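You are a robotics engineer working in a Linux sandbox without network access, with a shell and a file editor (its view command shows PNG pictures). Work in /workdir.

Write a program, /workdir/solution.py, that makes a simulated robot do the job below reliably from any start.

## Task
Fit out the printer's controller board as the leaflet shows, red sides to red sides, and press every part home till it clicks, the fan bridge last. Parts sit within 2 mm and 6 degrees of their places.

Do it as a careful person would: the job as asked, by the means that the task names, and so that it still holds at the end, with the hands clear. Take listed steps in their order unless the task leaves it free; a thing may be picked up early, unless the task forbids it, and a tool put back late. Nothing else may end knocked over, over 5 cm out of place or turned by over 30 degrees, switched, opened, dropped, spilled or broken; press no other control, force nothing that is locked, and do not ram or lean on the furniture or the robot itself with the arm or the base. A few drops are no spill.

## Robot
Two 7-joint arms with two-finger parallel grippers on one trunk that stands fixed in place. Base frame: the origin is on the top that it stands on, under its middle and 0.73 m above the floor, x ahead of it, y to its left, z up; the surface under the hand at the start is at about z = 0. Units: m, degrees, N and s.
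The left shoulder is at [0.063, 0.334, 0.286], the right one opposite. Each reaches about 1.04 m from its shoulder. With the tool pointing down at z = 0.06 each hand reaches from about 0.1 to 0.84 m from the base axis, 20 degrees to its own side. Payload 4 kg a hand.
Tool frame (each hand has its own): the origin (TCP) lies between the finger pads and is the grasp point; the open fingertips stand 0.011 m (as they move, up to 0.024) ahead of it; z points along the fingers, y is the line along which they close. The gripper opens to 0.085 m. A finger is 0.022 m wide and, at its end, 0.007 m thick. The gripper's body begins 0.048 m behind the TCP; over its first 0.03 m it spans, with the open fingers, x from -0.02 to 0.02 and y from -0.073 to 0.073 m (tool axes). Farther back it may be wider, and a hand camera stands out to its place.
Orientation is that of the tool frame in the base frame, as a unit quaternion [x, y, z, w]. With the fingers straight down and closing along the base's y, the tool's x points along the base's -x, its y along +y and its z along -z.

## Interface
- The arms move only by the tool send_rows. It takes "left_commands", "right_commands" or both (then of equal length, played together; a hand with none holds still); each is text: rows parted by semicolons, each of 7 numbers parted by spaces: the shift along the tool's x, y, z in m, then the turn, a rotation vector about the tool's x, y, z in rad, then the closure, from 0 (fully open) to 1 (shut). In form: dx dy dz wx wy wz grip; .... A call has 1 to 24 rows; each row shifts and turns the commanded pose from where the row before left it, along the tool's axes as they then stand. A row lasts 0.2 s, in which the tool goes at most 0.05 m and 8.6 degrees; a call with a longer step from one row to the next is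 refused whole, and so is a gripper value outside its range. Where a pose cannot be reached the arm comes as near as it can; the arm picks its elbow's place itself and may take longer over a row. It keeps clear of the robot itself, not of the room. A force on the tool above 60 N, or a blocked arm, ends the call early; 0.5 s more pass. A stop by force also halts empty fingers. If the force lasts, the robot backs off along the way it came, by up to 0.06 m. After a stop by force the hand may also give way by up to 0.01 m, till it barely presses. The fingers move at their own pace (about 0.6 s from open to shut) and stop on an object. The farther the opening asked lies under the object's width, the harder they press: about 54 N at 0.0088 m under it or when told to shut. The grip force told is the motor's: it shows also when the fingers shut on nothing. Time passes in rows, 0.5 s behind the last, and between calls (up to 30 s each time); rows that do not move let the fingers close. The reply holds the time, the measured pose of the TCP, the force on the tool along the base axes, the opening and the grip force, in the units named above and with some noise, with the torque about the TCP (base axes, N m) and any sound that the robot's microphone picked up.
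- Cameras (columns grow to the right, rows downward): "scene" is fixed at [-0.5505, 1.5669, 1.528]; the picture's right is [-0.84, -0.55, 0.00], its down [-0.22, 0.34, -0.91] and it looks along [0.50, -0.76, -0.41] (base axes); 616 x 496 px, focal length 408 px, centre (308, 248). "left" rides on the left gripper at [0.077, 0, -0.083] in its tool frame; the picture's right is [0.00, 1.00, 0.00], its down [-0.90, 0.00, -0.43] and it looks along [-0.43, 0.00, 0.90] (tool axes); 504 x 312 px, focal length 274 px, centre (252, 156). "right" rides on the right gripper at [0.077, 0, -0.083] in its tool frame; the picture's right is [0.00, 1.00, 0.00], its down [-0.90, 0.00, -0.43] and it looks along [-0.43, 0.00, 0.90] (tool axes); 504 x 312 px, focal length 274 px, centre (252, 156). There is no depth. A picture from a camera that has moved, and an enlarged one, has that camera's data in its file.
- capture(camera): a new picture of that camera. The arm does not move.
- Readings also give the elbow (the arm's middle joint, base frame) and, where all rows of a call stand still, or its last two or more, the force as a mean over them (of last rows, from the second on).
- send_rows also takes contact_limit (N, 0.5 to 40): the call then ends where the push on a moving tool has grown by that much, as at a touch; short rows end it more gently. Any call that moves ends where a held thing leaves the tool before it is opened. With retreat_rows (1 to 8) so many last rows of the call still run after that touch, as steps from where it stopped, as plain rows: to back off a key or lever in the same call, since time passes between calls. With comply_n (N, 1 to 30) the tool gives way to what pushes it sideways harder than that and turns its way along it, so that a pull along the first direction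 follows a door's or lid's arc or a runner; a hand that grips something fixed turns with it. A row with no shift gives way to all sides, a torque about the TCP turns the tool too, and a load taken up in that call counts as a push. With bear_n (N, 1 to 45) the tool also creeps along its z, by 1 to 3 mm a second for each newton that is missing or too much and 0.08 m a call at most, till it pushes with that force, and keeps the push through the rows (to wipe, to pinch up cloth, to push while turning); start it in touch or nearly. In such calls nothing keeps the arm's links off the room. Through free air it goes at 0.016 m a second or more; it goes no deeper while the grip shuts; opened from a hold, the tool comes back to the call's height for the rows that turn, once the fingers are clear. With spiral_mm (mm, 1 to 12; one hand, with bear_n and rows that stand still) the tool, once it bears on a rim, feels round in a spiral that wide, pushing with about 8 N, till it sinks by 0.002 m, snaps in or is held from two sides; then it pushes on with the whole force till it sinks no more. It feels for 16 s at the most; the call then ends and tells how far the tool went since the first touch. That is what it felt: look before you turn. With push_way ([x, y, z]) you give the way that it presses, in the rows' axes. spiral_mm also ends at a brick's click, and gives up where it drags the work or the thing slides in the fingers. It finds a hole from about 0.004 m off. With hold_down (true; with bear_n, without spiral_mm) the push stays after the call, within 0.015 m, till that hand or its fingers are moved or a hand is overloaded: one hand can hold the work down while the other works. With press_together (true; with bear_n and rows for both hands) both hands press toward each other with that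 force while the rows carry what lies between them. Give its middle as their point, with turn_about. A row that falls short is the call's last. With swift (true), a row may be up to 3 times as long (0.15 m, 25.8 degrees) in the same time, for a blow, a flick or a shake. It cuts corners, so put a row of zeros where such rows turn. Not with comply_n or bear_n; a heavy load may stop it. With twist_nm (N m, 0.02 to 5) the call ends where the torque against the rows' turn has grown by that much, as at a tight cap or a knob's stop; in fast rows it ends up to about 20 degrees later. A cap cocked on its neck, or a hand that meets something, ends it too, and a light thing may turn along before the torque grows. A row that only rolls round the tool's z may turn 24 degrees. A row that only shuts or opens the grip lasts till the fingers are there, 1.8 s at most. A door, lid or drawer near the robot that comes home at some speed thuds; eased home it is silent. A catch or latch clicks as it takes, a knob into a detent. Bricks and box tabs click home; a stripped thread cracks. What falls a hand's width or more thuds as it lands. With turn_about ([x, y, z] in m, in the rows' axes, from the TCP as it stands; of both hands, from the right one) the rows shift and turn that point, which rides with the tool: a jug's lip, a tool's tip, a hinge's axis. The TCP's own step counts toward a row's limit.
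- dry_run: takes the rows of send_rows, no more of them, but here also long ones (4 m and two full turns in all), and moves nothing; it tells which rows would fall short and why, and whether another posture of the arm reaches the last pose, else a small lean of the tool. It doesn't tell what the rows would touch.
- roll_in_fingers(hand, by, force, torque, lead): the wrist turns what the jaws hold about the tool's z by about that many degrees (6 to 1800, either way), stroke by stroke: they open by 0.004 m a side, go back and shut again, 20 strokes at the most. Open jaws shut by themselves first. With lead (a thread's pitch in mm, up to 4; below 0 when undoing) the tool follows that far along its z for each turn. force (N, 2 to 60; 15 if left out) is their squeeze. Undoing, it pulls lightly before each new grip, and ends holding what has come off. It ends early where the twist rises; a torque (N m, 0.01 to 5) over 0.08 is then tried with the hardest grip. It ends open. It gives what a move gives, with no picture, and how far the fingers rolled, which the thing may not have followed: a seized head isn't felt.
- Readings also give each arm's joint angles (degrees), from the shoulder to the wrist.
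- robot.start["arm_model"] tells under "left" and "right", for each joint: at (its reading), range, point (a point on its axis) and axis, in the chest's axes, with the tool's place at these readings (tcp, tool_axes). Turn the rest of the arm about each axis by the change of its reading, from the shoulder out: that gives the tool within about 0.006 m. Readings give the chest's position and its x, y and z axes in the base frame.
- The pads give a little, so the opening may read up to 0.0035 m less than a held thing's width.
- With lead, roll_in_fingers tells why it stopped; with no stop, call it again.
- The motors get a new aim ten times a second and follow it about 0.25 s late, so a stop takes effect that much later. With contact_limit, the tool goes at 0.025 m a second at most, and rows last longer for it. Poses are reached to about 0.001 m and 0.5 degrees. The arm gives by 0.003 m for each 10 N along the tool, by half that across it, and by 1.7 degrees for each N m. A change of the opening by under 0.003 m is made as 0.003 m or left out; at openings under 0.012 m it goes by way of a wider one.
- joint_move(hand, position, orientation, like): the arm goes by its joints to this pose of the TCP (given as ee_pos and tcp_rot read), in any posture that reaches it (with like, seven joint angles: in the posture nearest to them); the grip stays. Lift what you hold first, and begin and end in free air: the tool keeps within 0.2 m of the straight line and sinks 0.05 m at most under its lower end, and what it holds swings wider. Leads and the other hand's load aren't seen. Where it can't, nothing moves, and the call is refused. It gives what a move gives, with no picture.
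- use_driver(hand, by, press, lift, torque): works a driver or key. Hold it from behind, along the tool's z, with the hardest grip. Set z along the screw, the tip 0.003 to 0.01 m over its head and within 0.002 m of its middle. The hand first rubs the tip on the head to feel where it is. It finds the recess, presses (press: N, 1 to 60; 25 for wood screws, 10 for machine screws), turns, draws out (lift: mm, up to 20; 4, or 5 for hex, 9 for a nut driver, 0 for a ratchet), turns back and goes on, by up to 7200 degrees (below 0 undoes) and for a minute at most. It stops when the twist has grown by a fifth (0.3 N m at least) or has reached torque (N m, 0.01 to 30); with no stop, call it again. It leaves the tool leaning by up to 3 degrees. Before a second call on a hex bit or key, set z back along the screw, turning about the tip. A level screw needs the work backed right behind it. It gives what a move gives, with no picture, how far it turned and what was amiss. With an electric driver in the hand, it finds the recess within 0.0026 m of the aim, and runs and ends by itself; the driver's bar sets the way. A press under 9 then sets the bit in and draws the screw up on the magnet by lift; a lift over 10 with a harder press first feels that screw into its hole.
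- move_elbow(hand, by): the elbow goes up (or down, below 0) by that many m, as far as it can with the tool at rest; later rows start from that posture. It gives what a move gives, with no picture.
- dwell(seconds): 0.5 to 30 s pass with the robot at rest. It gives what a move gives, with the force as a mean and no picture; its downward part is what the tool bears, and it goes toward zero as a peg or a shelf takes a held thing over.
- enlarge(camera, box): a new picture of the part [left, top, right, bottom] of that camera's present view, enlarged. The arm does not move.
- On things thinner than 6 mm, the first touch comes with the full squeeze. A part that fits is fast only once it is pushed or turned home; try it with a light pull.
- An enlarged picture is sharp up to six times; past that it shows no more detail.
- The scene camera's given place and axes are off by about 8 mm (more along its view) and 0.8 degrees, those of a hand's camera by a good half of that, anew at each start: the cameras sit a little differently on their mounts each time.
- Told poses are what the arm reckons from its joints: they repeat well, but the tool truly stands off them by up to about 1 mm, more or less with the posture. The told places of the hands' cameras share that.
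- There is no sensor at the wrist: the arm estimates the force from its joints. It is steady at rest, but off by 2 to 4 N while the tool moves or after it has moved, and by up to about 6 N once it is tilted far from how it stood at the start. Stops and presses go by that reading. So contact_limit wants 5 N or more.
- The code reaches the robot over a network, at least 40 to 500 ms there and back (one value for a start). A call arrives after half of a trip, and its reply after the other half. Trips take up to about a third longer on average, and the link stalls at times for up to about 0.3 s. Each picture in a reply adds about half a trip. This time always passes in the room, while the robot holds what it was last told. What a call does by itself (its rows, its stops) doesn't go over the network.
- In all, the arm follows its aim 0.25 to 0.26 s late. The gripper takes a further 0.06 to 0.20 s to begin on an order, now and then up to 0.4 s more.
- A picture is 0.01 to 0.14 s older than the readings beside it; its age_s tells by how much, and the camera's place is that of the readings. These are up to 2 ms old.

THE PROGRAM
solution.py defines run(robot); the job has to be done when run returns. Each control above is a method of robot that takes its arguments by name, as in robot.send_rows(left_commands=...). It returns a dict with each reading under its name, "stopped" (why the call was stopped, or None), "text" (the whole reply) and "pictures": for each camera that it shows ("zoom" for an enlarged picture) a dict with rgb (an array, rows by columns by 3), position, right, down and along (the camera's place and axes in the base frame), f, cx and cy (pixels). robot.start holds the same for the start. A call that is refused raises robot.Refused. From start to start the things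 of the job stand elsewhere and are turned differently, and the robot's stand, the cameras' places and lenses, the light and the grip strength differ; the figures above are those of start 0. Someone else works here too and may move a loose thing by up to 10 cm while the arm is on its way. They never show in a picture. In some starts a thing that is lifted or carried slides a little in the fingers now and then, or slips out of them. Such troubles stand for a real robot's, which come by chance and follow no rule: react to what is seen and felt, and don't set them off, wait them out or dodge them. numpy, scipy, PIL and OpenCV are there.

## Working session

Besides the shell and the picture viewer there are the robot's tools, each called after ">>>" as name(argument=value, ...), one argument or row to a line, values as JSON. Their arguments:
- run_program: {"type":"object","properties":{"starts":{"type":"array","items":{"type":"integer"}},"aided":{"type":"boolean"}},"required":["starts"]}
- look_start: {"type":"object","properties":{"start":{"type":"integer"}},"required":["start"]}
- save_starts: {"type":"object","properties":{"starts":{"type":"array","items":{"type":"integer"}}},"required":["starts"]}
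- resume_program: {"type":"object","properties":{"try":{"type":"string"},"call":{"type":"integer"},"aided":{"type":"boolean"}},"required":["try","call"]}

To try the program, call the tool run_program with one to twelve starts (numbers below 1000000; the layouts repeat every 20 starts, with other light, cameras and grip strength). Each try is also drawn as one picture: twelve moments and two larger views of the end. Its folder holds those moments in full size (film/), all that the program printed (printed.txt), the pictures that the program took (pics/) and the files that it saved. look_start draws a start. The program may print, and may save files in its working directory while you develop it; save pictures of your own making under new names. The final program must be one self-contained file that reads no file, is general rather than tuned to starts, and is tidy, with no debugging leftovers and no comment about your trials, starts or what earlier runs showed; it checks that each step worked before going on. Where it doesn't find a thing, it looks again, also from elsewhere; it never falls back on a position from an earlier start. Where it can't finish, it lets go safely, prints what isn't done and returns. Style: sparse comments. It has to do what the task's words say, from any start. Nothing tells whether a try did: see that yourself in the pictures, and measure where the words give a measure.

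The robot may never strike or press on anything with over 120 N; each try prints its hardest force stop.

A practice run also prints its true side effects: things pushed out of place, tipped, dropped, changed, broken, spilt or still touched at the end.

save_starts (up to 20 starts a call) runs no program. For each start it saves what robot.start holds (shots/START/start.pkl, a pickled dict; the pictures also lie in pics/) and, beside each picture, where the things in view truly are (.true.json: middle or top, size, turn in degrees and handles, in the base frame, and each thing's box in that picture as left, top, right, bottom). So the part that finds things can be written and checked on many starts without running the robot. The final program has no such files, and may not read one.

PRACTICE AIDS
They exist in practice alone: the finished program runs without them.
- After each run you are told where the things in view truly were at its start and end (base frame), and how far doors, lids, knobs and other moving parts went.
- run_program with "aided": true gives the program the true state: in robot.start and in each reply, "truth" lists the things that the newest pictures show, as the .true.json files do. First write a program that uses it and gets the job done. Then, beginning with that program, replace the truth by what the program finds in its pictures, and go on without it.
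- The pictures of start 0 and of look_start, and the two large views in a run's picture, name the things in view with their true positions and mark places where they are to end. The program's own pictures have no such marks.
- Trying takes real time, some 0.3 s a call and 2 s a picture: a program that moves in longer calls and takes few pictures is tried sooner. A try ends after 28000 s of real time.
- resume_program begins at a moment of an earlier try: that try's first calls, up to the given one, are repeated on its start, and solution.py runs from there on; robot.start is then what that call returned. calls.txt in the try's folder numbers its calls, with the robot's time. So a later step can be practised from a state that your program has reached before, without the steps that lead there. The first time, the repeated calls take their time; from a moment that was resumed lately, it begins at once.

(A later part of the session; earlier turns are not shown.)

```bash
cd /workdir; sed -n 901,1290p solution.py
```

```text
def rows_between(start, goal, closure, step):
    d = inv(start) @ goal
    spin = untwist(d)[3:]
    n = int(max(1, np.ceil(np.linalg.norm(d[:3, 3]) / step), np.ceil(np.degrees(np.linalg.norm(spin)) / 8)))
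    return [[*Rotation.from_rotvec(-spin * i / n).apply(d[:3, 3] / n), *spin / n, closure] for i in range(n)]


class Arms:
    """Both arms, their cameras, and the things that they have to keep clear of."""

    def __init__(self, robot):
        self.robot, self.reply = robot, robot.start
        self.closure = {h: 0.0 for h in HANDS}
        self.mount = {h: np.eye(4) for h in HANDS}
        self.zeros = {h: np.zeros(7) for h in HANDS}
        self.gain = {h: white_balance(robot.start["pictures"][h]["rgb"]) for h in HANDS}
        self.held = {h: None for h in HANDS}
        self.trail = {h: [] for h in HANDS}
        self.things = []
        self.clicks = 0
        self.random = np.random.default_rng(0)

    def call(self, control, **arguments):
        try:
            self.reply = {**self.reply, **getattr(self.robot, control)(**arguments)}
        except self.robot.Refused as refusal:
            raise Declined(str(refusal)) from None
        self.clicks += sum(line.count("snap") + line.count("click") for line in self.reply["text"].splitlines() if line.startswith("heard"))
        for hand in HANDS:
            if self.held[hand]:
                part, grasp = self.held[hand]
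                part.pose = self.tool(hand) @ inv(grasp.local)
        return self.reply

    def tool(self, hand):
        told = pose(self.reply[hand + "_ee_pos"], Rotation.from_quat(self.reply[hand + "_tcp_rot"]).as_matrix())
        return correction(hand, self.joints(hand), self.zeros[hand]) @ told

    def joints(self, hand):
        return np.radians(self.reply[hand + "_joint angles"])

    def opening(self, hand):
        return self.reply[hand + "_opening"]

    def force(self, hand):
        return np.array(self.reply[hand + "_wrist_force"])

    def holds(self, hand, width):
        return max(width - 4 * MM, 1.5 * MM) < self.opening(hand) < width + 1.5 * MM and self.reply[hand + "_gripper_force"] > 5

    def send(self, hand, rows, **options):
        for i in range(0, len(rows), 24):
            text = "; ".join(" ".join(f"{v:.6f}" for v in row) for row in rows[i:i + 24])
            if self.call("send_rows", **{hand + "_commands": text}, **options)["stopped"]:
                break
        return self.reply["stopped"]

    def still(self, hand, count):
        return [[0, 0, 0, 0, 0, 0, self.closure[hand]]] * count

    def shift(self, hand, by):
        """Shift the commanded pose along the base axes."""
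        return self.send(hand, [[*by @ self.tool(hand)[:3, :3], 0, 0, 0, self.closure[hand]]] + self.still(hand, 2))

    def line(self, hand, goal, step=0.02, **options):
        """Straight move; gives the reason if it was stopped."""
        return self.send(hand, rows_between(self.tool(hand), goal, self.closure[hand], step) + self.still(hand, 2), **options)

    def move(self, hand, goal, step=0.02, exact=False, **options):
        """Straight move that has to arrive."""
        for _ in range(4 if exact else 2):
            if self.line(hand, goal, step, **options):
                raise Trouble(f"the {hand} hand was stopped: {self.reply['stopped']}")
            if gap(self.tool(hand), goal) < (0.2 if exact else 2.5) * MM and angle(self.tool(hand), goal) < (0.25 if exact else 3):
                break
        if gap(self.tool(hand), goal) > 4 * MM:
            raise Trouble(f"the {hand} hand fell short")

    def set_opening(self, hand, width):
        self.closure[hand] = float(np.clip(1 - width / FULL_OPENING, 0, 1))
        self.send(hand, self.still(hand, 3))

    def gear(self, hand, opening=None, held=None):
        """Balls round a hand, its fingertips and its load."""
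        opening = self.opening(hand) if opening is None else opening
        balls = np.r_[hand_balls(opening), [(0, s * (opening / 2 + 0.004), tip_reach(opening) - 0.012, 0.014) for s in (-1, 1)]]
        if held or self.held[hand]:
            part, grasp = held or self.held[hand]
            half = np.ptp(part.shape.corners, axis=0) / 2
            along = np.array([max(half[0] - 0.015, 0), 0, 0])
            ends = apply(inv(grasp.local), [part.shape.middle - along, part.shape.middle + along])
            balls = np.r_[balls, chain(*ends, 5 if along[0] else 1, np.linalg.norm(half - along))]
        return balls

    def balls(self, hand):
        return arm_balls(hand, self.joints(hand), self.gear(hand))[0]

    def standing(self, *but):
        but = [*but, *(held[0] for held in self.held.values() if held)]
        return [t for t in self.things if t not in but]

    def clearance(self, hand, q, gear, things, other=True):
        """For rows of joint angles, the room to the table, the things and the robot, with the other arm as it stands or parked."""
        balls = arm_balls(hand, q, gear)
        centres, radii = balls[:, 4:, :3].reshape(-1, 3), balls[:, 4:, 3].ravel()
        free = centres[:, 2] - radii
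        for thing in things:
            local = apply(inv(thing.pose), centres)
            near = np.linalg.norm(local - thing.shape.middle, axis=1) - radii < thing.shape.radius + 0.04
            if near.any() and thing.name != "robot":
                free[near] = np.minimum(free[near], thing.shape.distance(local[near]) - radii[near])
        return np.min([free.reshape(len(balls), -1).min(1), ball_gap(balls, np.r_[TRUNK, COLUMNS[COLUMNS[:, 1] * SIDE[hand] < 0]]),
                       ball_gap(balls[:, 11:], COLUMNS), ball_gap(balls[:, 14:], balls[:, :5]),
                       ball_gap(balls, self.balls(OTHER[hand]) if other else PARKED_BALLS[OTHER[hand]]) - 0.01], 0)

    def choices(self, hand, goal, then=None, gear=None, other=True, but=None, margin=1.0):
        """Good postures at a goal, the cheapest first; 'then' is a pose near by and an opening to which the hand goes on."""
        q, room = postures(hand, goal)
        index, things = np.flatnonzero(room > 5 * margin), self.standing(but)
        if len(index) and then:
            following, more = postures(hand, then[0])
            room = np.where(np.abs(following - q).max(1) < 1.0, np.minimum(room, more), -1)
            index = np.flatnonzero(room > 5 * margin)
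            if len(index):
                index = index[self.clearance(hand, following[index], hand_balls(then[1]), things, False) > 0.003 * margin]
        if len(index):
            index = index[self.clearance(hand, q[index], self.gear(hand) if gear is None else gear, things, other) > 0.008 * margin]
        cost = np.abs(q - self.joints(hand)) @ JOINT_COST + 2.5 * np.abs(SWIVEL) + 15 / np.maximum(room, 1)
        return [(cost[i], q[i]) for i in sorted(index, key=lambda i: cost[i])]

    def path_clear(self, hand, a, b, slack=0.17):
        t = np.linspace(0, 1, 3 + int(np.abs(b - a) @ JOINT_COST / 0.05))
        q = a + (b - a) * t[:, None]
        tcp = forward(hand, q)[0][:, -1]
        along = np.clip((tcp - tcp[0]) @ unit(tcp[-1] - tcp[0]), 0, np.linalg.norm(tcp[-1] - tcp[0]))
        stray = np.linalg.norm(tcp - tcp[0] - along[:, None] * unit(tcp[-1] - tcp[0]), axis=1).max()
        if stray > slack or tcp[:, 2].min() < min(tcp[0, 2], tcp[-1, 2]) - 0.04:
            return False
        gear, gain = self.gear(hand), 0.03 * np.abs(b - a) @ JOINT_COST * t
        height = (arm_balls(hand, q, gear)[:, 4:] @ [0, 0, 1, -1]).min(1)
        return all((room >= np.minimum(wanted, np.minimum(room[0] + gain, room[-1] + gain[::-1]) - 0.003)).all()
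                   for room, wanted in ((height, 0.055), (self.clearance(hand, q, gear, self.standing()), 0.02)))

    def plain_route(self, hand, goal):
        """Joint waypoints to a posture, or None; a load is kept low and near the straight line, where a fall does the least harm."""
        start, slack = self.joints(hand), 0.04 if self.held[hand] else 0.17
        if self.path_clear(hand, start, goal, slack):
            return [goal]
        a, b = forward(hand, np.array([start, goal]))[0][:, -1]
        t = np.linspace(0, 1, 3 + int(np.abs(goal - start) @ JOINT_COST / 1.2))[1:-1, None]
        for level in (0.11, 0.135, 0.16, 0.2):
            line = np.maximum(a + (b - a) * t, (0.14, -1, level))
            way = pinned(hand, start + (goal - start) * t, line)
            on_line = np.abs(forward(hand, way)[0][:, -1] - line).max() < 0.03
            if on_line and self.clearance(hand, way, self.gear(hand), self.standing()).min() > 0.022:
                if all(self.path_clear(hand, *leg, slack) for leg in zip([start, *way], [*way, goal])):
                    return [*way, goal]
        return None

    def roundabout_route(self, hand, goal):
        start = self.joints(hand)
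        if self.path_clear(hand, start, goal):
            return [goal]
        outward, inward = [], []
        for trial in range(80):
            share = self.random.choice([0, 1, self.random.uniform(0.1, 0.9)], p=[0.15, 0.15, 0.7])
            via = start + (goal - start) * share + self.random.normal(0, 0.05 + 0.007 * trial, 7)
            via[1] -= np.sign(via[1]) * self.random.uniform(0, 0.4)
            via = np.clip(via, JOINT_MIN + 0.15, JOINT_MAX - 0.1)
            if self.clearance(hand, via, self.gear(hand), self.standing())[0] < 0.03:
                continue
            first, second = self.path_clear(hand, start, via), self.path_clear(hand, via, goal)
            if first and second:
                return [via, goal]
            for a, b in [(via, v) for v in inward[-3:] if first] + [(v, via) for v in outward[-3:] if second]:
                if self.path_clear(hand, a, b):
                    return [a, b, goal]
            outward += [via] * first
            inward += [via] * second
        return None

    def swing(self, hand, q, goal=None, splits=4):
        """One joint move; where the robot declines it, its halves."""
        T = tool_pose(hand, q) if goal is None else inv(correction(hand, q, self.zeros[hand])) @ goal
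        try:
            self.call("joint_move", hand=hand, position=T[:3, 3].tolist(), like=np.degrees(q).tolist(),
                      orientation=Rotation.from_matrix(T[:3, :3]).as_quat().tolist())
        except Declined:
            return splits > 0 and self.swing(hand, (self.joints(hand) + q) / 2, None, splits - 1) and self.swing(hand, q, goal, splits - 1)
        if self.reply["stopped"]:
            raise Trouble(f"the {hand} arm was stopped: {self.reply['stopped']}")
        return True

    def reach(self, hand, options):
        """Go to the first of the options (posture, pose, ...) to which there is a way, a plain one if any; gives that option."""
        for router, some in ((self.plain_route, options[:12]), (self.roundabout_route, options[:4])):
            for option in some:
                start, way = self.joints(hand), router(hand, option[0])
                if way and all(self.swing(hand, via) for via in way[:-1]) and self.swing(hand, *option[:2]):
                    self.trail[hand] += [start, *way[:-1]]
                    return option
        return None

    def travel(self, hand, goal, postures):
        """Go to a pose through free air in one of the given postures, the other arm having made way."""
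        self.park(OTHER[hand])
        if not self.reach(hand, [(q, goal) for _, q in postures]):
            raise Trouble(f"no way for the {hand} arm")

    def withdraw(self, hand):
        """Try to take an arm out to its own side, if need be by the way that it came."""
        parked, trail = np.r_[PARKED[:6], self.joints(hand)[6].clip(-2.8, 2.8)], self.trail[hand]
        while np.abs(self.joints(hand) - parked)[:6].max() > 0.15 and not self.reach(hand, [(parked, None)]):
            free = trail and self.clearance(hand, trail[-1], self.gear(hand), self.standing())[0] > 0.015
            if not (free and self.path_clear(hand, self.joints(hand), trail[-1]) and self.swing(hand, trail.pop())):
                return False
        trail.clear()
        return True

    def edge_away(self, hand):
        """Shift a hand a little, toward where it has the most room."""
        points = self.tool(hand)[:3, 3] + 0.03 * DIRECTIONS[DIRECTIONS[:, 2] > 0]
        q = pinned(hand, np.tile(self.joints(hand), (len(points), 1)), points)
        self.line(hand, tool_pose(hand, q[self.clearance(hand, q, self.gear(hand), self.standing()).argmax()]), contact_limit=8)

    def park(self, hand):
        for _ in range(3):
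            if self.withdraw(hand) or (not self.held[OTHER[hand]] and self.withdraw(OTHER[hand]) and self.withdraw(hand)):
                return
            self.edge_away(hand)
        raise Trouble(f"the {hand} arm cannot make way")


# ---------------------------------------------------------------- choosing grasps

# Room at each finger on the way in, margin to other things, and the cost of making do with them.
CARE = [(4.5 * MM, 3 * MM, 0.0), (3 * MM, 1.5 * MM, 0.8), (1.8 * MM, 0.7 * MM, 2.5)]
PAD = 11 * MM
FINGER = np.array([(x, y, z) for x in np.linspace(-11, 11, 9) for y, z in ((0, 0), (3.5, 0), (7, 0), (7, -8), (7, -18))]
                  + [(x, y, z) for x in (-11, 11) for y in (0, 7) for z in np.arange(-35, 0, 2.5)]
                  + [(x, y, z) for x in (-7, 0, 7) for y, z in ((10, -7), (12.5, -12), (14.5, -19), (18, -26))]) * MM


def fingers(opening):
    return np.r_[FINGER + [0, opening / 2, 0], FINGER * [1, -1, 1] - [0, opening / 2, 0]]


def levels(tips, R):
    """The lowest and the highest level of a part that fingertips take up; at the bridge's ends they leave every level free."""
    spread = PAD * abs(R[2, 0]) + (abs(R[2, 1]) > 0.9)
    return tips[..., 2] - spread, (tips[..., 2] + spread) * (np.abs(tips[..., 0]) < 0.055)


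class Grasp:
    """The tool's pose in the part's frame, the width held there, and the opening on the way in."""

    def __init__(self, local, width, opening, cost=0.0):
        self.local, self.width, self.opening, self.cost = local, width, opening, cost

    @property
    def level(self):
        return levels(apply(self.local, (0, 0, tip_reach(self.width))), self.local)[1]

    def both_ways(self):
        return [self, Grasp(self.local @ HALF_TURN, self.width, self.opening, self.cost)]


class Ground:
    """Heights of the things round a point, widened by each margin."""
    CELL = 0.7 * MM

    def __init__(self, things, point, part=None):
        half = max(0.075, part.shape.radius + 0.04 if part else 0)
        count = int(2 * half / self.CELL)
        self.corner, eye = point[:2] - half, np.r_[point[:2], 10.0]
        cells = np.indices((count, count)).reshape(2, -1).T * self.CELL + self.corner
        rays, reach = np.c_[cells, np.zeros(len(cells))] - eye, np.ones(len(cells))
        for shape, T in nearby([t for t in things if t.shape is not MAST], point, 1.5 * half):
            reach = np.minimum(reach, shape.cast(apply(inv(T), eye), rays @ T[:3, :3]).min(0))
        # The robot will not bring its fingers close to its own feet.
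        shunned = ball_gap(np.c_[cells, np.tile((0.01, 0), (len(cells), 1))][:, None], np.r_[TRUNK[:1], COLUMNS[::9]]) < SELF_GAP
        height = np.float32(np.where(shunned, 0.1, 10 * (1 - reach))).reshape(count, count)
        disks = [cv2.getStructuringElement(cv2.MORPH_ELLIPSE, (2 * round(m / self.CELL) + 1,) * 2) for _, m, _ in CARE]
        self.heights = np.array([cv2.dilate(height, disk) for disk in disks] + [cv2.erode(height, disks[1])])
        if part:
            hovering = self.headroom(apply(part.pose, part.shape.corners), -1)
            self.heights += hovering if abs(hovering) < 1.5 * MM else 0

    def headroom(self, points, level):
        i, j = np.moveaxis(np.clip((points[..., :2] - self.corner) / self.CELL + 0.5, 0, self.heights.shape[1] - 1).astype(int), -1, 0)
        return (points[..., 2] - self.heights[level][i, j]).min(-1)

    def fit(self, R, tips, widths):
        """For each place of the fingertips, the cost of the most careful level at which they fit, and that level's room."""
        cost, room = np.full(len(tips), np.inf), np.zeros(len(tips))
        for level, (side, _, price) in enumerate(CARE):
            finger = np.r_[FINGER + [0, side, 0], FINGER[FINGER[:, 1] == 0] + [0, min(side, 2 * MM), 0]]
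            both = [(tips + s * widths[:, None] / 2 * R[:, 1])[:, None] + finger * [1, s, 1] @ R.T for s in (-1, 1)]
            free = np.min([self.headroom(points, level) for points in both], 0)
            here = np.where(free > 0.1 * MM, price + 0.3 * ramp(free, 2 * MM, 0), np.inf)
            cost, room = np.minimum(cost, here), np.where(here < cost, side, room)
        return cost, room


def tool_axes(axis, degrees):
    y = np.eye(3)[axis]
    z = turn(y, degrees) @ np.roll(y, 1)
    return np.array([np.cross(y, z), y, z]).T


@functools.cache
def pinches(shape, axis, degrees):
    """Ways to pinch a shape along one of its axes from one side: middles of the fingertips, widths, costs."""
    R, cell = tool_axes(axis, degrees), max(0.6 * MM, shape.radius / 70)
    ranges = [[0.0] if k == axis else np.arange(shape.lo[:, k].min() + cell / 2, shape.hi[:, k].max(), cell) for k in range(3)]
    cells = np.stack(np.meshgrid(*ranges), -1).reshape(-1, 3)
    covered = ((cells[:, None] >= shape.lo) & (cells[:, None] <= shape.hi) | (np.arange(3) == axis)).all(2)
    flat, covered = cells[covered.any(1)] @ R, covered[covered.any(1)]
    sturdy = np.where((shape.hi - shape.lo).min(1) > 0.9 * MM, 1, 0.35)
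    offsets = np.meshgrid(np.arange(-16, 17) * max(MM, np.ptp(flat[:, 0]) / 36), np.arange(2.5, 25, 0.5) * MM)
    aside, deeper = (a.reshape(-1, 1) for a in offsets)
    u, d = shape.middle @ R[:, 0] + aside, flat[:, 2].min() + deeper
    surely, maybe = ((np.abs(flat[:, 0] - u) < PAD + m) & (flat[:, 2] < d + m) for m in (-0.5 * MM, 0.9 * MM))
    faces, areas, middles, depths = [], [], [], []
    for extent in (shape.hi[:, axis], -shape.lo[:, axis]):
        outer = np.where(covered, extent, -1)
        faces.append(np.where(maybe, outer.max(1), -1).max(1))
        touch = (surely & (outer.max(1) > faces[-1][:, None] - 0.6 * MM)) * sturdy[outer.argmax(1)]
        areas.append(touch.sum(1) * (cell / MM) ** 2 + 1e-6)
        depths.append(d[:, 0] - np.where(touch > 0, flat[:, 2], 1).min(1))
        middles.append(touch @ flat[:, [0, 2]] / (touch.sum(1)[:, None] + 1e-6))
    tips, width, area = np.c_[u, (faces[0] - faces[1]) / 2, d] @ R.T, faces[0] + faces[1], np.minimum(*areas)
    cost = 40 / area + 0.03 * np.abs(middles[0][:, 0] - u[:, 0]) / MM + 0.3 * np.linalg.norm(middles[0] - middles[1], axis=1) / MM
    cost += 5 * ramp(np.minimum(*depths), 3.6 * MM, 2 * MM) + ramp(np.abs(aside[:, 0]), 0.016, 0.06)
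    good = (area > 2.5) & (width < 0.06) & (width > 3.4 * MM)
    return tips[good], width[good], cost[good]


def lean(R):
    return np.degrees(np.arccos(np.clip(-R[2, 2], -1, 1)))


def grasps(part, places, most_lean=50, above=-np.inf, below=np.inf):
    """For each side, the best grasp between two levels of the part that fits at all the places (pose, ground); the cheapest first."""
    found = []
    for axis, degrees in itertools.product(range(3), range(0, 360, 15)):
        R = tool_axes(axis, degrees)
        leans = [lean(T[:3, :3] @ R) for T, _ in places]
        if sum(leans) > most_lean * len(places) ** 0.5 or max(leans) > most_lean or (below < np.inf and R[2, 2] < -0.01):
            continue
        tips, width, cost = pinches(part.shape, axis, degrees)
        lowest, highest = levels(tips, R)
        keep = (lowest > above) & (highest < below)
        tips, width, cost, room = tips[keep], width[keep], cost[keep] + sum((a / 30) ** 2 for a in leans), []
        if not len(tips):
            continue
        for T, ground in places:
            price, side = ground.fit(T[:3, :3] @ R, apply(T, tips), width)
            cost, room = cost + price, room + [side]
        i = cost.argmin()
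        if cost[i] < np.inf:
            opening = width[i] + 2 * min(side[i] for side in room)
            found.append(Grasp(pose(tips[i] - tip_reach(width[i]) * R[:, 2], R), width[i], opening, cost[i]))
    return sorted(found, key=lambda g: g.cost)


def backed(T, distance):
    return T @ pose((0, 0, -distance))


def hands_apart(a, b):
    """Room between two grippers that hold the same part."""
    balls = [hand_balls(g.opening) for g in (a, b)]
    return ball_gap(*(np.c_[apply(g.local, B[:, :3]), B[:, 3]] for g, B in zip((a, b), balls)))


# ---------------------------------------------------------------- looking

class Lost(Trouble):
    """A part is not where it was thought to be."""


AROUND = range(0, 360, 45)


def in_sight(part, eye, screens):
    """The share of a part's edges that the screens (shape, pose) leave open to a point."""
    rays = apply(part.pose, part.shape.points[part.shape.outline(apply(inv(part.pose), eye))]) - eye
```

```bash
cd /workdir; sed -n 1291,1640p solution.py
```

```text
    passing = [shape.cast(apply(inv(T), eye), rays @ T[:3, :3]).min(0) > 0.99 for shape, T in screens]
    return np.mean(np.all([np.ones(len(rays), bool), *passing], 0))


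class Eyes(Arms):
    """Keeps the list of things true by looking at them."""

    def zoom(self, hand, low, high):
        return self.call("enlarge", camera=hand, box=[*map(float, low), *map(float, high)])["pictures"]["zoom"]

    def pixel(self, hand, point):
        x, y, z = apply(inv(self.tool(hand) @ CAMERA @ self.mount[hand]), point)
        return PICTURE / 2 + FOCAL * np.array([x, y]) / max(z, 0.01), z

    def picture(self, hand, point, size):
        """An enlargement in which a thing of that size at that point fits."""
        centre, depth = self.pixel(hand, point)
        half = PICTURE / 2 / np.clip(PICTURE[1] * depth / (FOCAL * size), 1, 6)
        centre = np.clip(centre, half, PICTURE - half)
        return View(self, hand, self.zoom(hand, centre - half, centre + half))

    def panorama(self, hand):
        """The whole view at twice the size."""
        tiles = [[self.zoom(hand, PICTURE / 2 * (u, v), PICTURE / 2 * (u + 1, v + 1)) for u in (0, 1)] for v in (0, 1)]
        return View(self, hand, {**tiles[0][0], "rgb": np.vstack([np.hstack([t["rgb"] for t in row]) for row in tiles])})

    def spread(self, hand):
        if self.closure[hand]:
            self.set_opening(hand, FULL_OPENING)

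    def rest(self):
        self.call("dwell", seconds=0.6)

    def vantages(self, hand, point, azimuths, lean, distances, subject=None):
        """Places from which a hand's camera has a point in sight, as (posture, tool pose, azimuth, cost); the cheapest first."""
        found = []
        for azimuth, distance in itertools.product(azimuths, distances):
            eye = (view_pose(point, distance, azimuth, lean) @ CAMERA)[:3, 3]
            sight = chain(eye, point + 0.06 * unit(eye - point), 12, 0.01)
            if any(a == azimuth for _, _, a, _ in found) or ball_gap(sight, np.r_[TRUNK, COLUMNS, self.balls(OTHER[hand])[:-7]]) < 0:
                continue
            screens = nearby(self.standing(subject), point, distance)
            if any(shape.cast(apply(inv(T), eye), ((point - eye) @ T[:3, :3])[None]).min() < 1 - 0.012 / distance for shape, T in screens):
                continue
            hidden = 1 - in_sight(subject, eye, screens) if subject and subject.loose else 0
            for roll in range(0, 360, 90):
                T = view_pose(point, distance, azimuth, lean, roll)
                for cost, q in self.choices(hand, T)[:1]:
                    if ball_gap(sight[2:], arm_balls(hand, q, np.zeros((0, 4)))[0, :13]) > 0:
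                        found.append((q, T, azimuth, cost + 20 * distance + 25 * hidden))
        return sorted(found, key=lambda f: f[3])

    def face(self, hand, point, azimuths, lean, distances, subject):
        """Turn a hand's camera on a point; gives the azimuth it looks from, or None."""
        reached = self.reach(hand, self.vantages(hand, point, azimuths, lean, distances, subject)[:3])
        if reached:
            self.rest()
        return reached and reached[2]

    def visit(self, stances):
        for hand, T in stances:
            self.park(OTHER[hand])
            if self.reach(hand, [(q, T) for _, q in self.choices(hand, T)[:4]]):
                self.rest()
                yield hand

    def overview(self, elsewhere=False):
        """Stances from which the hands together see the whole bench: the plain ones, or others drawn by lot."""
        stances, y = [], self.board.pose[1, 3]
        for hand in HANDS[::-1]:
            if not elsewhere:
                for x, dy, roll in ((0.25, 0.2, 0), (0.22, 0.12, 180)):
                    stances.append((hand, view_pose((x, y + dy * SIDE[hand], 0), 0.48, roll=roll)))
                continue
            self.park(OTHER[hand])
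            for x, dy in ((0.12, 0.02), (0.34, 0.05), (0.34, 0.28), (0.12, 0.28)):
                point = np.array([x, y + dy * SIDE[hand], 0.05])
                some = self.vantages(hand, point, np.add(AROUND, self.random.uniform(0, 45)), 25, (0.36, 0.45))
                stances += [(hand, some[self.random.integers(len(some))][1])] if some else []
        return stances

    def tour(self, hand, subject):
        """Views of the board from postures that differ as much as they can."""
        centre, chosen, views = self.board.middle, [], []
        places = [place for lean in (20, 35, 48) for place in self.vantages(hand, centre, AROUND, lean, (0.26, 0.33, 0.4), subject)]
        for _ in places[:10]:
            been = np.array([self.joints(hand)] + [place[0] for place in chosen])
            chosen.append(max(places, key=lambda place: np.abs(np.sin((place[0] - been) / 2)).sum(1).min()))
        while chosen:
            chosen.sort(key=lambda place: -np.abs(place[0] - self.joints(hand)) @ JOINT_COST)
            if self.reach(hand, [chosen.pop()]):
                self.rest()
                views.append(self.picture(hand, centre, 0.14))
        return views

    def set_up(self):
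        """Find the board, the errors of the cameras and the arms, the leaflet, and then all the rest."""
        wall = Thing("wall", WALL, pose((0.385, 1.2, 0), turn((0, 1, 0), 20)))
        self.things = [wall, Thing("robot", FEET, np.eye(4)), Thing("robot", MAST, np.eye(4))]
        for hand in HANDS:
            self.move(hand, shifted(self.tool(hand), UP * max(0.37 - self.tool(hand)[2, 3], 0)), 0.04)
        sweep = ("right", 0.1), ("right", -0.1), ("left", 0.3), ("left", 0.1)
        for hand in self.visit([(h, view_pose((0.24, y, 0), 0.5)) for h, y in sweep]):
            self.board = find_board(View(self, hand, self.call("capture", camera=hand)["pictures"][hand]), self.random)
            if self.board:
                break
        else:
            raise Trouble("the board is not to be seen")
        centre, far, near = self.board.middle, [], []
        self.things += [self.board, Thing("neighbours", NEIGHBOURS, pose((0, centre[1], 0)))]
        cover = Thing("cover", Shape([block("any", 230, 0, 250, 500, 0, 50)]), pose((0, centre[1], 0)))
        self.things.append(cover)
        for hand in HANDS[::-1]:
            far += [self.panorama(hand) for _ in self.visit([s for s in self.overview() if s[0] == hand])]
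            near += self.tour(hand, cover)
        self.things.remove(cover)
        marks = list(filter(None, (board_marks(view, self.board, self.random) for view in near + far)))
        if any(sum(view.hand == hand for view, _, _ in marks) < 4 for hand in HANDS):
            raise Trouble("the board does not look as it should")
        self.board.pose, errors = calibrate(self.board, marks)
        for hand in HANDS:
            self.mount[hand], self.zeros[hand] = errors[hand]
        for view in far:
            view.pose = view.corrected(*errors[view.hand])
        self.things.remove(wall)
        self.things += [find_leaflet(far, self.board), Thing("leaflet", LEAFLET, shifted(NEXT_LEAFLET, (0, centre[1], 0)))]
        self.survey(views=far)
        return True

    def survey(self, elsewhere=False, views=None):
        """Find the holders and the loose parts anew."""
        for hand in HANDS:
            self.park(hand)
            self.spread(hand)
        stances = self.overview(elsewhere)
        views = views or [self.panorama(hand) for hand in self.visit(stances)]
        if not views:
            raise Trouble("the hands find no place to look from")
        fixed = [t for t in self.things if not t.loose and t.name != "holder"]
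        scans = [Scan(view, fixed) for view in views]
        holders = find_holders(scans, self.board, self.random)
        big = max(holders, [t for t in self.things if t.name == "holder"], key=len) + find_bridge(scans, fixed, self.board, self.random)
        spots, zooms = find_spots(scans, self.board), []
        self.things = fixed + big
        for hand in self.visit(stances[::-1]):
            zooms.append([])
            for point, _ in spots:
                if (np.abs(self.pixel(hand, point)[0] / PICTURE - 0.5) < 0.48).all() and not showing(zooms[-1], point, 0.025):
                    zooms[-1].append(self.picture(hand, point, 0.05))
        for part in find_parts(spots, zooms, self.things, self.random, lenient=elsewhere):
            if sum(t.name == part.name for t in self.things) < sum(seat[0] == part.name for seat in SEATS):
                self.things.append(part)

    def locate(self, part, views, anew=False):
        """Fit a part's pose, starting from where it is thought to be; gives the pose and the edge support."""
        shape, point, others = part.shape, part.middle, self.standing(part)
        views = showing(views, point, 0.004) or views
        if part.name == "bridge":
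            return fit_edges(shape, part.pose, views, (4, 3) + REACHES, (3, 3, 3, 5, 5, 5), nearby(others, point, 0.1))
        scans = [Scan(view, others, point) for view in views]
        stages, settle = [(12, 16, 2.5, 10), (6, 20, 1.5, 5), (3, 24, 0.6, 2)], resting(shape, -0.002, 0.05, others)
        poses = [part.pose, *search(shape, np.tile(part.pose, (12, 1, 1)), scans, stages, self.random, settle=settle)[0]]
        if anew:
            poses += [T for _, T in guesses(shape, point, None, scans, others, self.random)[:5]]
        T, support, _ = refine(shape, poses, scans, nearby(others, point))
        if part.name in KEYED:
            T, support, _ = refine(shape, [T, T @ HALF_TURN], scans, nearby(others, point))
        return T, support

    def inspect(self, part):
        """Look at a part from near by and from several sides, and place it and its neighbours anew."""
        point, views, azimuths = part.middle, [], AROUND
        for hand in sorted(HANDS, key=lambda h: (0.2 - point[1]) * SIDE[h]):
            while len(views) < (3 if nearby([self.board], point, 0.02) else 2):
                self.park(OTHER[hand])
                self.spread(hand)
                azimuth = self.face(hand, point, azimuths, 30, np.array([0.22, 0.3, 0.38]) + 0.5 * part.shape.radius, part)
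                if azimuth is None:
                    break
                views.append(self.picture(hand, point, 0.035 + 1.7 * part.shape.radius))
                azimuths = [a for a in azimuths if 80 < (a - azimuth) % 360 < 280]
        T, support = self.locate(part, views, anew=True) if views else (None, 0)
        if support < 0.55:
            raise Lost(f"the {part.name} is not where it was")
        part.pose, part.views = T, views
        for other in self.standing(part):
            if other.loose and other.name != "bridge" and len(showing(views, other.middle, 0.006)) > 1:
                T, support = self.locate(other, views)
                other.pose = T if support > 0.6 else other.pose

    def register(self, view):
        """Shift a view so that it has the board just where it is known to be."""
        parts = [(t.shape, t.pose) for t in self.things if t.name in SHAPES]
        T, support = fit_edges(BOARD, self.board.pose, [view], REACHES[2:], (1, 1, 1, 0.1, 0.1, 0.1), parts)
        if support > 0.35:
            view.pose = self.board.pose @ inv(T) @ view.pose
        return view


# ---------------------------------------------------------------- handling parts

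APPROACH = 0.06
SLIDES = np.array([twist((x * MM, 0, z * MM, 0, np.radians(a), 0)) for x in range(-8, 9) for z in range(-6, 9) for a in range(-24, 25, 4)])
SMALL_SLIDES = np.array([pose((x * MM, 0, z * MM)) for x, z in ((0, 0), (-1.3, 0), (1.3, 0), (-2.6, 0), (2.6, 0), (0, -1.5), (0, 1.5))])
Plan = collections.namedtuple("Plan", "cost hand grasp seat")


class Hands(Eyes):
    """Picks parts up, hands them over and puts them down."""

    def __init__(self, robot):
        super().__init__(robot)
        self.failures = []

    def reaches(self, hand, part, T, grasp, loaded=False, margin=1.0):
        """Postures above a grasp of a part at a pose: drawn back along the fingers, or lifted with the part."""
        goal = T @ grasp.local
        start = shifted(goal, UP * (APPROACH + part.shape.radius / 2)) if loaded else backed(goal, APPROACH)
        gear = self.gear(hand, grasp.opening, (part, grasp) if loaded else None)
        return start, self.choices(hand, start, (goal, grasp.opening), gear, other=False, but=part, margin=margin)

    def takes(self, hand, part, seats, level):
        """Upright grasps above a level with which a hand can put the part in, each with its seat."""
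        ground = Ground(self.standing(part), seats[0][:3, 3])
        return [(g, S) for S in seats for grasp in grasps(part, [(S, ground)], 5, above=level) if abs(grasp.local[1, 1]) > 0.9
                for g in grasp.both_ways() if self.reaches(hand, part, S, g, True)[1]]

    def misgivings(self, hand, goal):
        """The cost of gripping where it has failed before: along the same line, and more with the same hand and pose."""
        alike = [(h, T) for h, T in self.failures if gap(T, goal) < 0.015 and abs(T[:3, 1] @ goal[:3, 1]) > 0.94]
        return sum(3 + 3 * (h == hand and angle(T, goal) < 20) for h, T in alike)

    def plan(self, part, T, seats=()):
        """The best way to pick a part at a pose for one of its seats, if any are given; the plan names a seat if it needs no hand-over."""
        others, waist = self.standing(part), WAIST[part.name] * MM
        here = T, Ground(others, apply(T, part.shape.middle), Thing(part.name, part.shape, T))
        if seats:
            there, givers = Ground(others, seats[0][:3, 3]), [h for h in HANDS if self.takes(OTHER[h], part, seats, waist + 0.7 * MM)]
            ways = [Plan(g.cost, h, g, S) for S in seats for g in grasps(part, [here, (S, there)], 31, above=waist) for h in HANDS]
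            ways += [Plan(g.cost + 3, h, g, None) for g in grasps(part, [here], below=waist - 0.7 * MM) for h in givers]
        else:
            ways = [Plan(g.cost, h, g, None) for g in grasps(part, [here]) for h in HANDS]
        best = Plan(np.inf, None, None, None)
        for cost, hand, grasp, S in sorted(ways, key=lambda w: w.cost):
            for g in grasp.both_ways() if cost < best.cost else ():
                there = [(0,)] if S is None else self.reaches(hand, part, S, g, True)[1]
                here = there and self.reaches(hand, part, T, g)[1]
                if here:
                    total = cost + 0.05 * (here[0][0] + there[0][0]) + (bool(seats) and S is None and g.local[2, 0] > 0)
                    best = min(best, Plan(total + self.misgivings(hand, T @ g.local), hand, g, S), key=lambda p: p.cost)
        return best

    def open_to(self, hand, width):
        if 0.3 * MM < abs(self.opening(hand) - width) < 4 * MM:
            self.set_opening(hand, width + 9 * MM)
        self.set_opening(hand, width)

    def take_hold(self, hand, part, grasp, firmly, feel=0.0):
        """Go the last stretch to a grasp, and by 'feel' farther to find the ground; stop short of what is touched there, and grip."""
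        goal = part.pose @ grasp.local
        self.move(hand, backed(goal, 0.018), 0.005, exact=True, contact_limit=8)
        for _ in range(3):
            touched = self.line(hand, backed(goal, -feel), 0.003, contact_limit=6)
            short = -apply(inv(goal), self.tool(hand)[:3, 3])[2]
            if touched or short < 1.2 * MM:
                break
        if short > 2.5 * MM:
            raise Trouble(f"something is in the way of the {hand} hand")
        if touched or feel:
            self.line(hand, backed(self.tool(hand), (0.4 if feel else 0.8) * MM + (0 if touched else feel + short)))
        self.set_opening(hand, 0 if firmly else grasp.width - 3 * MM)
        if not self.holds(hand, grasp.width):
            self.set_opening(hand, grasp.opening)
            raise Trouble(f"the {hand} hand did not get hold of the {part.name}")
        grasp.local = grasp.local @ pose(apply(inv(goal), self.tool(hand)[:3, 3]) * [1, 0, 1])

    def let_go(self, hand):
        grasp, self.held[hand] = self.held[hand][1], None
        self.set_opening(hand, max(grasp.opening, grasp.width + 5 * MM))
        self.move(hand, backed(self.tool(hand), 0.03), 0.008)

    def measure(self, hand, views, wander=0.4):
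        """See how the part sits in the fingers, which let it slide and swing only along their pads."""
        part, grasp = self.held[hand]
        shape, others, tool = part.shape, nearby(self.standing(), part.middle, 0.1), self.tool(hand)
        scans = [Scan(view, self.standing(), part.middle) for view in views]
        closing, fits = np.abs(grasp.local[:3, 1]), []
        slid = tool @ SLIDES @ inv(grasp.local)
        likely = slid[np.argsort(-sum(scan.score(shape, slid, 0.3, 100) for scan in scans))[:20:4]]
        for start in [*(tool @ SMALL_SLIDES @ inv(grasp.local)), *likely]:
            T, support = fit_edges(shape, start, views, REACHES[2:], np.r_[1.5 - 0.7 * closing, 1 + 2 * closing], others, wander)
            score = np.mean([scan.score(shape, T[None], 0.3, 400)[0] for scan in scans])
            doubt = min(6 * np.linalg.norm(apply(T, shape.middle) - part.middle) / MM + 3 * angle(T, part.pose), 50)
            fits.append((merit(support, 0.3 * score) - doubt, T, support))
        _, T, support = max(fits, key=lambda f: f[0])
        if support < 0.4:
            raise Trouble(f"the {part.name} is not in the {hand} hand as it should be")
        part.pose, grasp.local = T, inv(T) @ tool

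    def close_up(self, hand, part):
        return self.picture(hand, part.middle, 0.015 + 1.9 * part.shape.radius)

    def pick(self, part, hand, grasp, firmly=False):
        start, postures = self.reaches(hand, part, part.pose, grasp)
        self.failures.append((hand, part.pose @ grasp.local))
        self.open_to(hand, grasp.opening)
        self.travel(hand, start, postures)
        try:
            self.move(hand, backed(part.pose @ grasp.local, 0.035), contact_limit=10)
            view, others = self.close_up(hand, part), nearby(self.standing(part), part.middle, 0.05)
            T, _ = fit_edges(part.shape, part.pose, [view, *part.views], REACHES, (2, 2, 2, 4, 4, 4), others)
            support = fit_edges(part.shape, T, [view], (0.4, 0.3), (0.3, 0.3, 0.3, 1, 1, 1), others)[1]
            if support < 0.4 or gap(T, part.pose) > 4 * MM:
                raise Lost(f"the {part.name} has moved")
            part.pose, flat = T, np.ptp(apply(T, part.shape.corners)[:, 2]) < 0.009
            self.take_hold(hand, part, grasp, firmly or part.name == "bridge", 5 * MM * flat)
        except Trouble:
            self.line(hand, start)
            raise
        self.failures.pop()
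        self.held[hand] = part, grasp
        self.move(hand, shifted(self.tool(hand), 0.015 * UP), 0.005)
        self.move(hand, shifted(start, 0.015 * UP))
        self.measure(hand, [self.close_up(hand, part)])

    def meetings(self, giver, held, takes):
        """Ways for both hands to hold a part, low ones first: the giver's posture and pose, the taker's posture, grasp and seat."""
        taker, found = OTHER[giver], []
        for trial in range(2500):
            if len(found) >= 24 or (found and trial > 600):
                break
            take, seat = takes[trial % len(takes)]
            a, b = held.local[:3, 2], take.local[:3, 2]
            across = turn(UP, self.random.normal(0, 30)) @ turn((1, 0, 0), self.random.normal(0, 15)) @ [0, -SIDE[giver], 0]
            roll = self.random.uniform(-180, 180) if a @ b < -0.8 else self.random.normal(0, 25)
            R = turn(across, roll) @ Rotation.align_vectors([across, -UP], [a - b, a + b + 0.01], [np.inf, 1])[0].as_matrix()
            H = pose(self.random.uniform((0.16, -0.2, 0.08), (0.36, 0.2, 0.2 + 0.0003 * min(trial, 800))), R)
            give = self.choices(giver, H @ held.local, (backed(H @ held.local, 0.08), held.opening), other=False)
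            goal, gear = H @ take.local, self.gear(taker, take.opening)
            get = give and self.choices(taker, backed(goal, 0.09), (goal, take.opening), gear, other=False)
            for (c1, q1), (c2, q2) in itertools.product(give[:2], get[:2]):
                if ball_gap(arm_balls(giver, q1, self.gear(giver))[0], arm_balls(taker, q2, gear)[0]) > 0.02:
                    over_board = BOARD.distance(apply(inv(self.board.pose), H[None, :3, 3] * [1, 1, 0]))[0] < 0.04
                    found.append((0.4 * c1 + 0.2 * c2 + 35 * H[2, 3] + 1.5 * over_board, q1, H @ held.local, q2, take, seat))
                    break
        return [f[1:] for f in sorted(found, key=lambda f: f[0])]

    def hand_over(self, giver, seats):
        taker, (part, held) = OTHER[giver], self.held[giver]
        level = max(held.level + 1.3 * MM, (WAIST[part.name] + 0.7) * MM)
```

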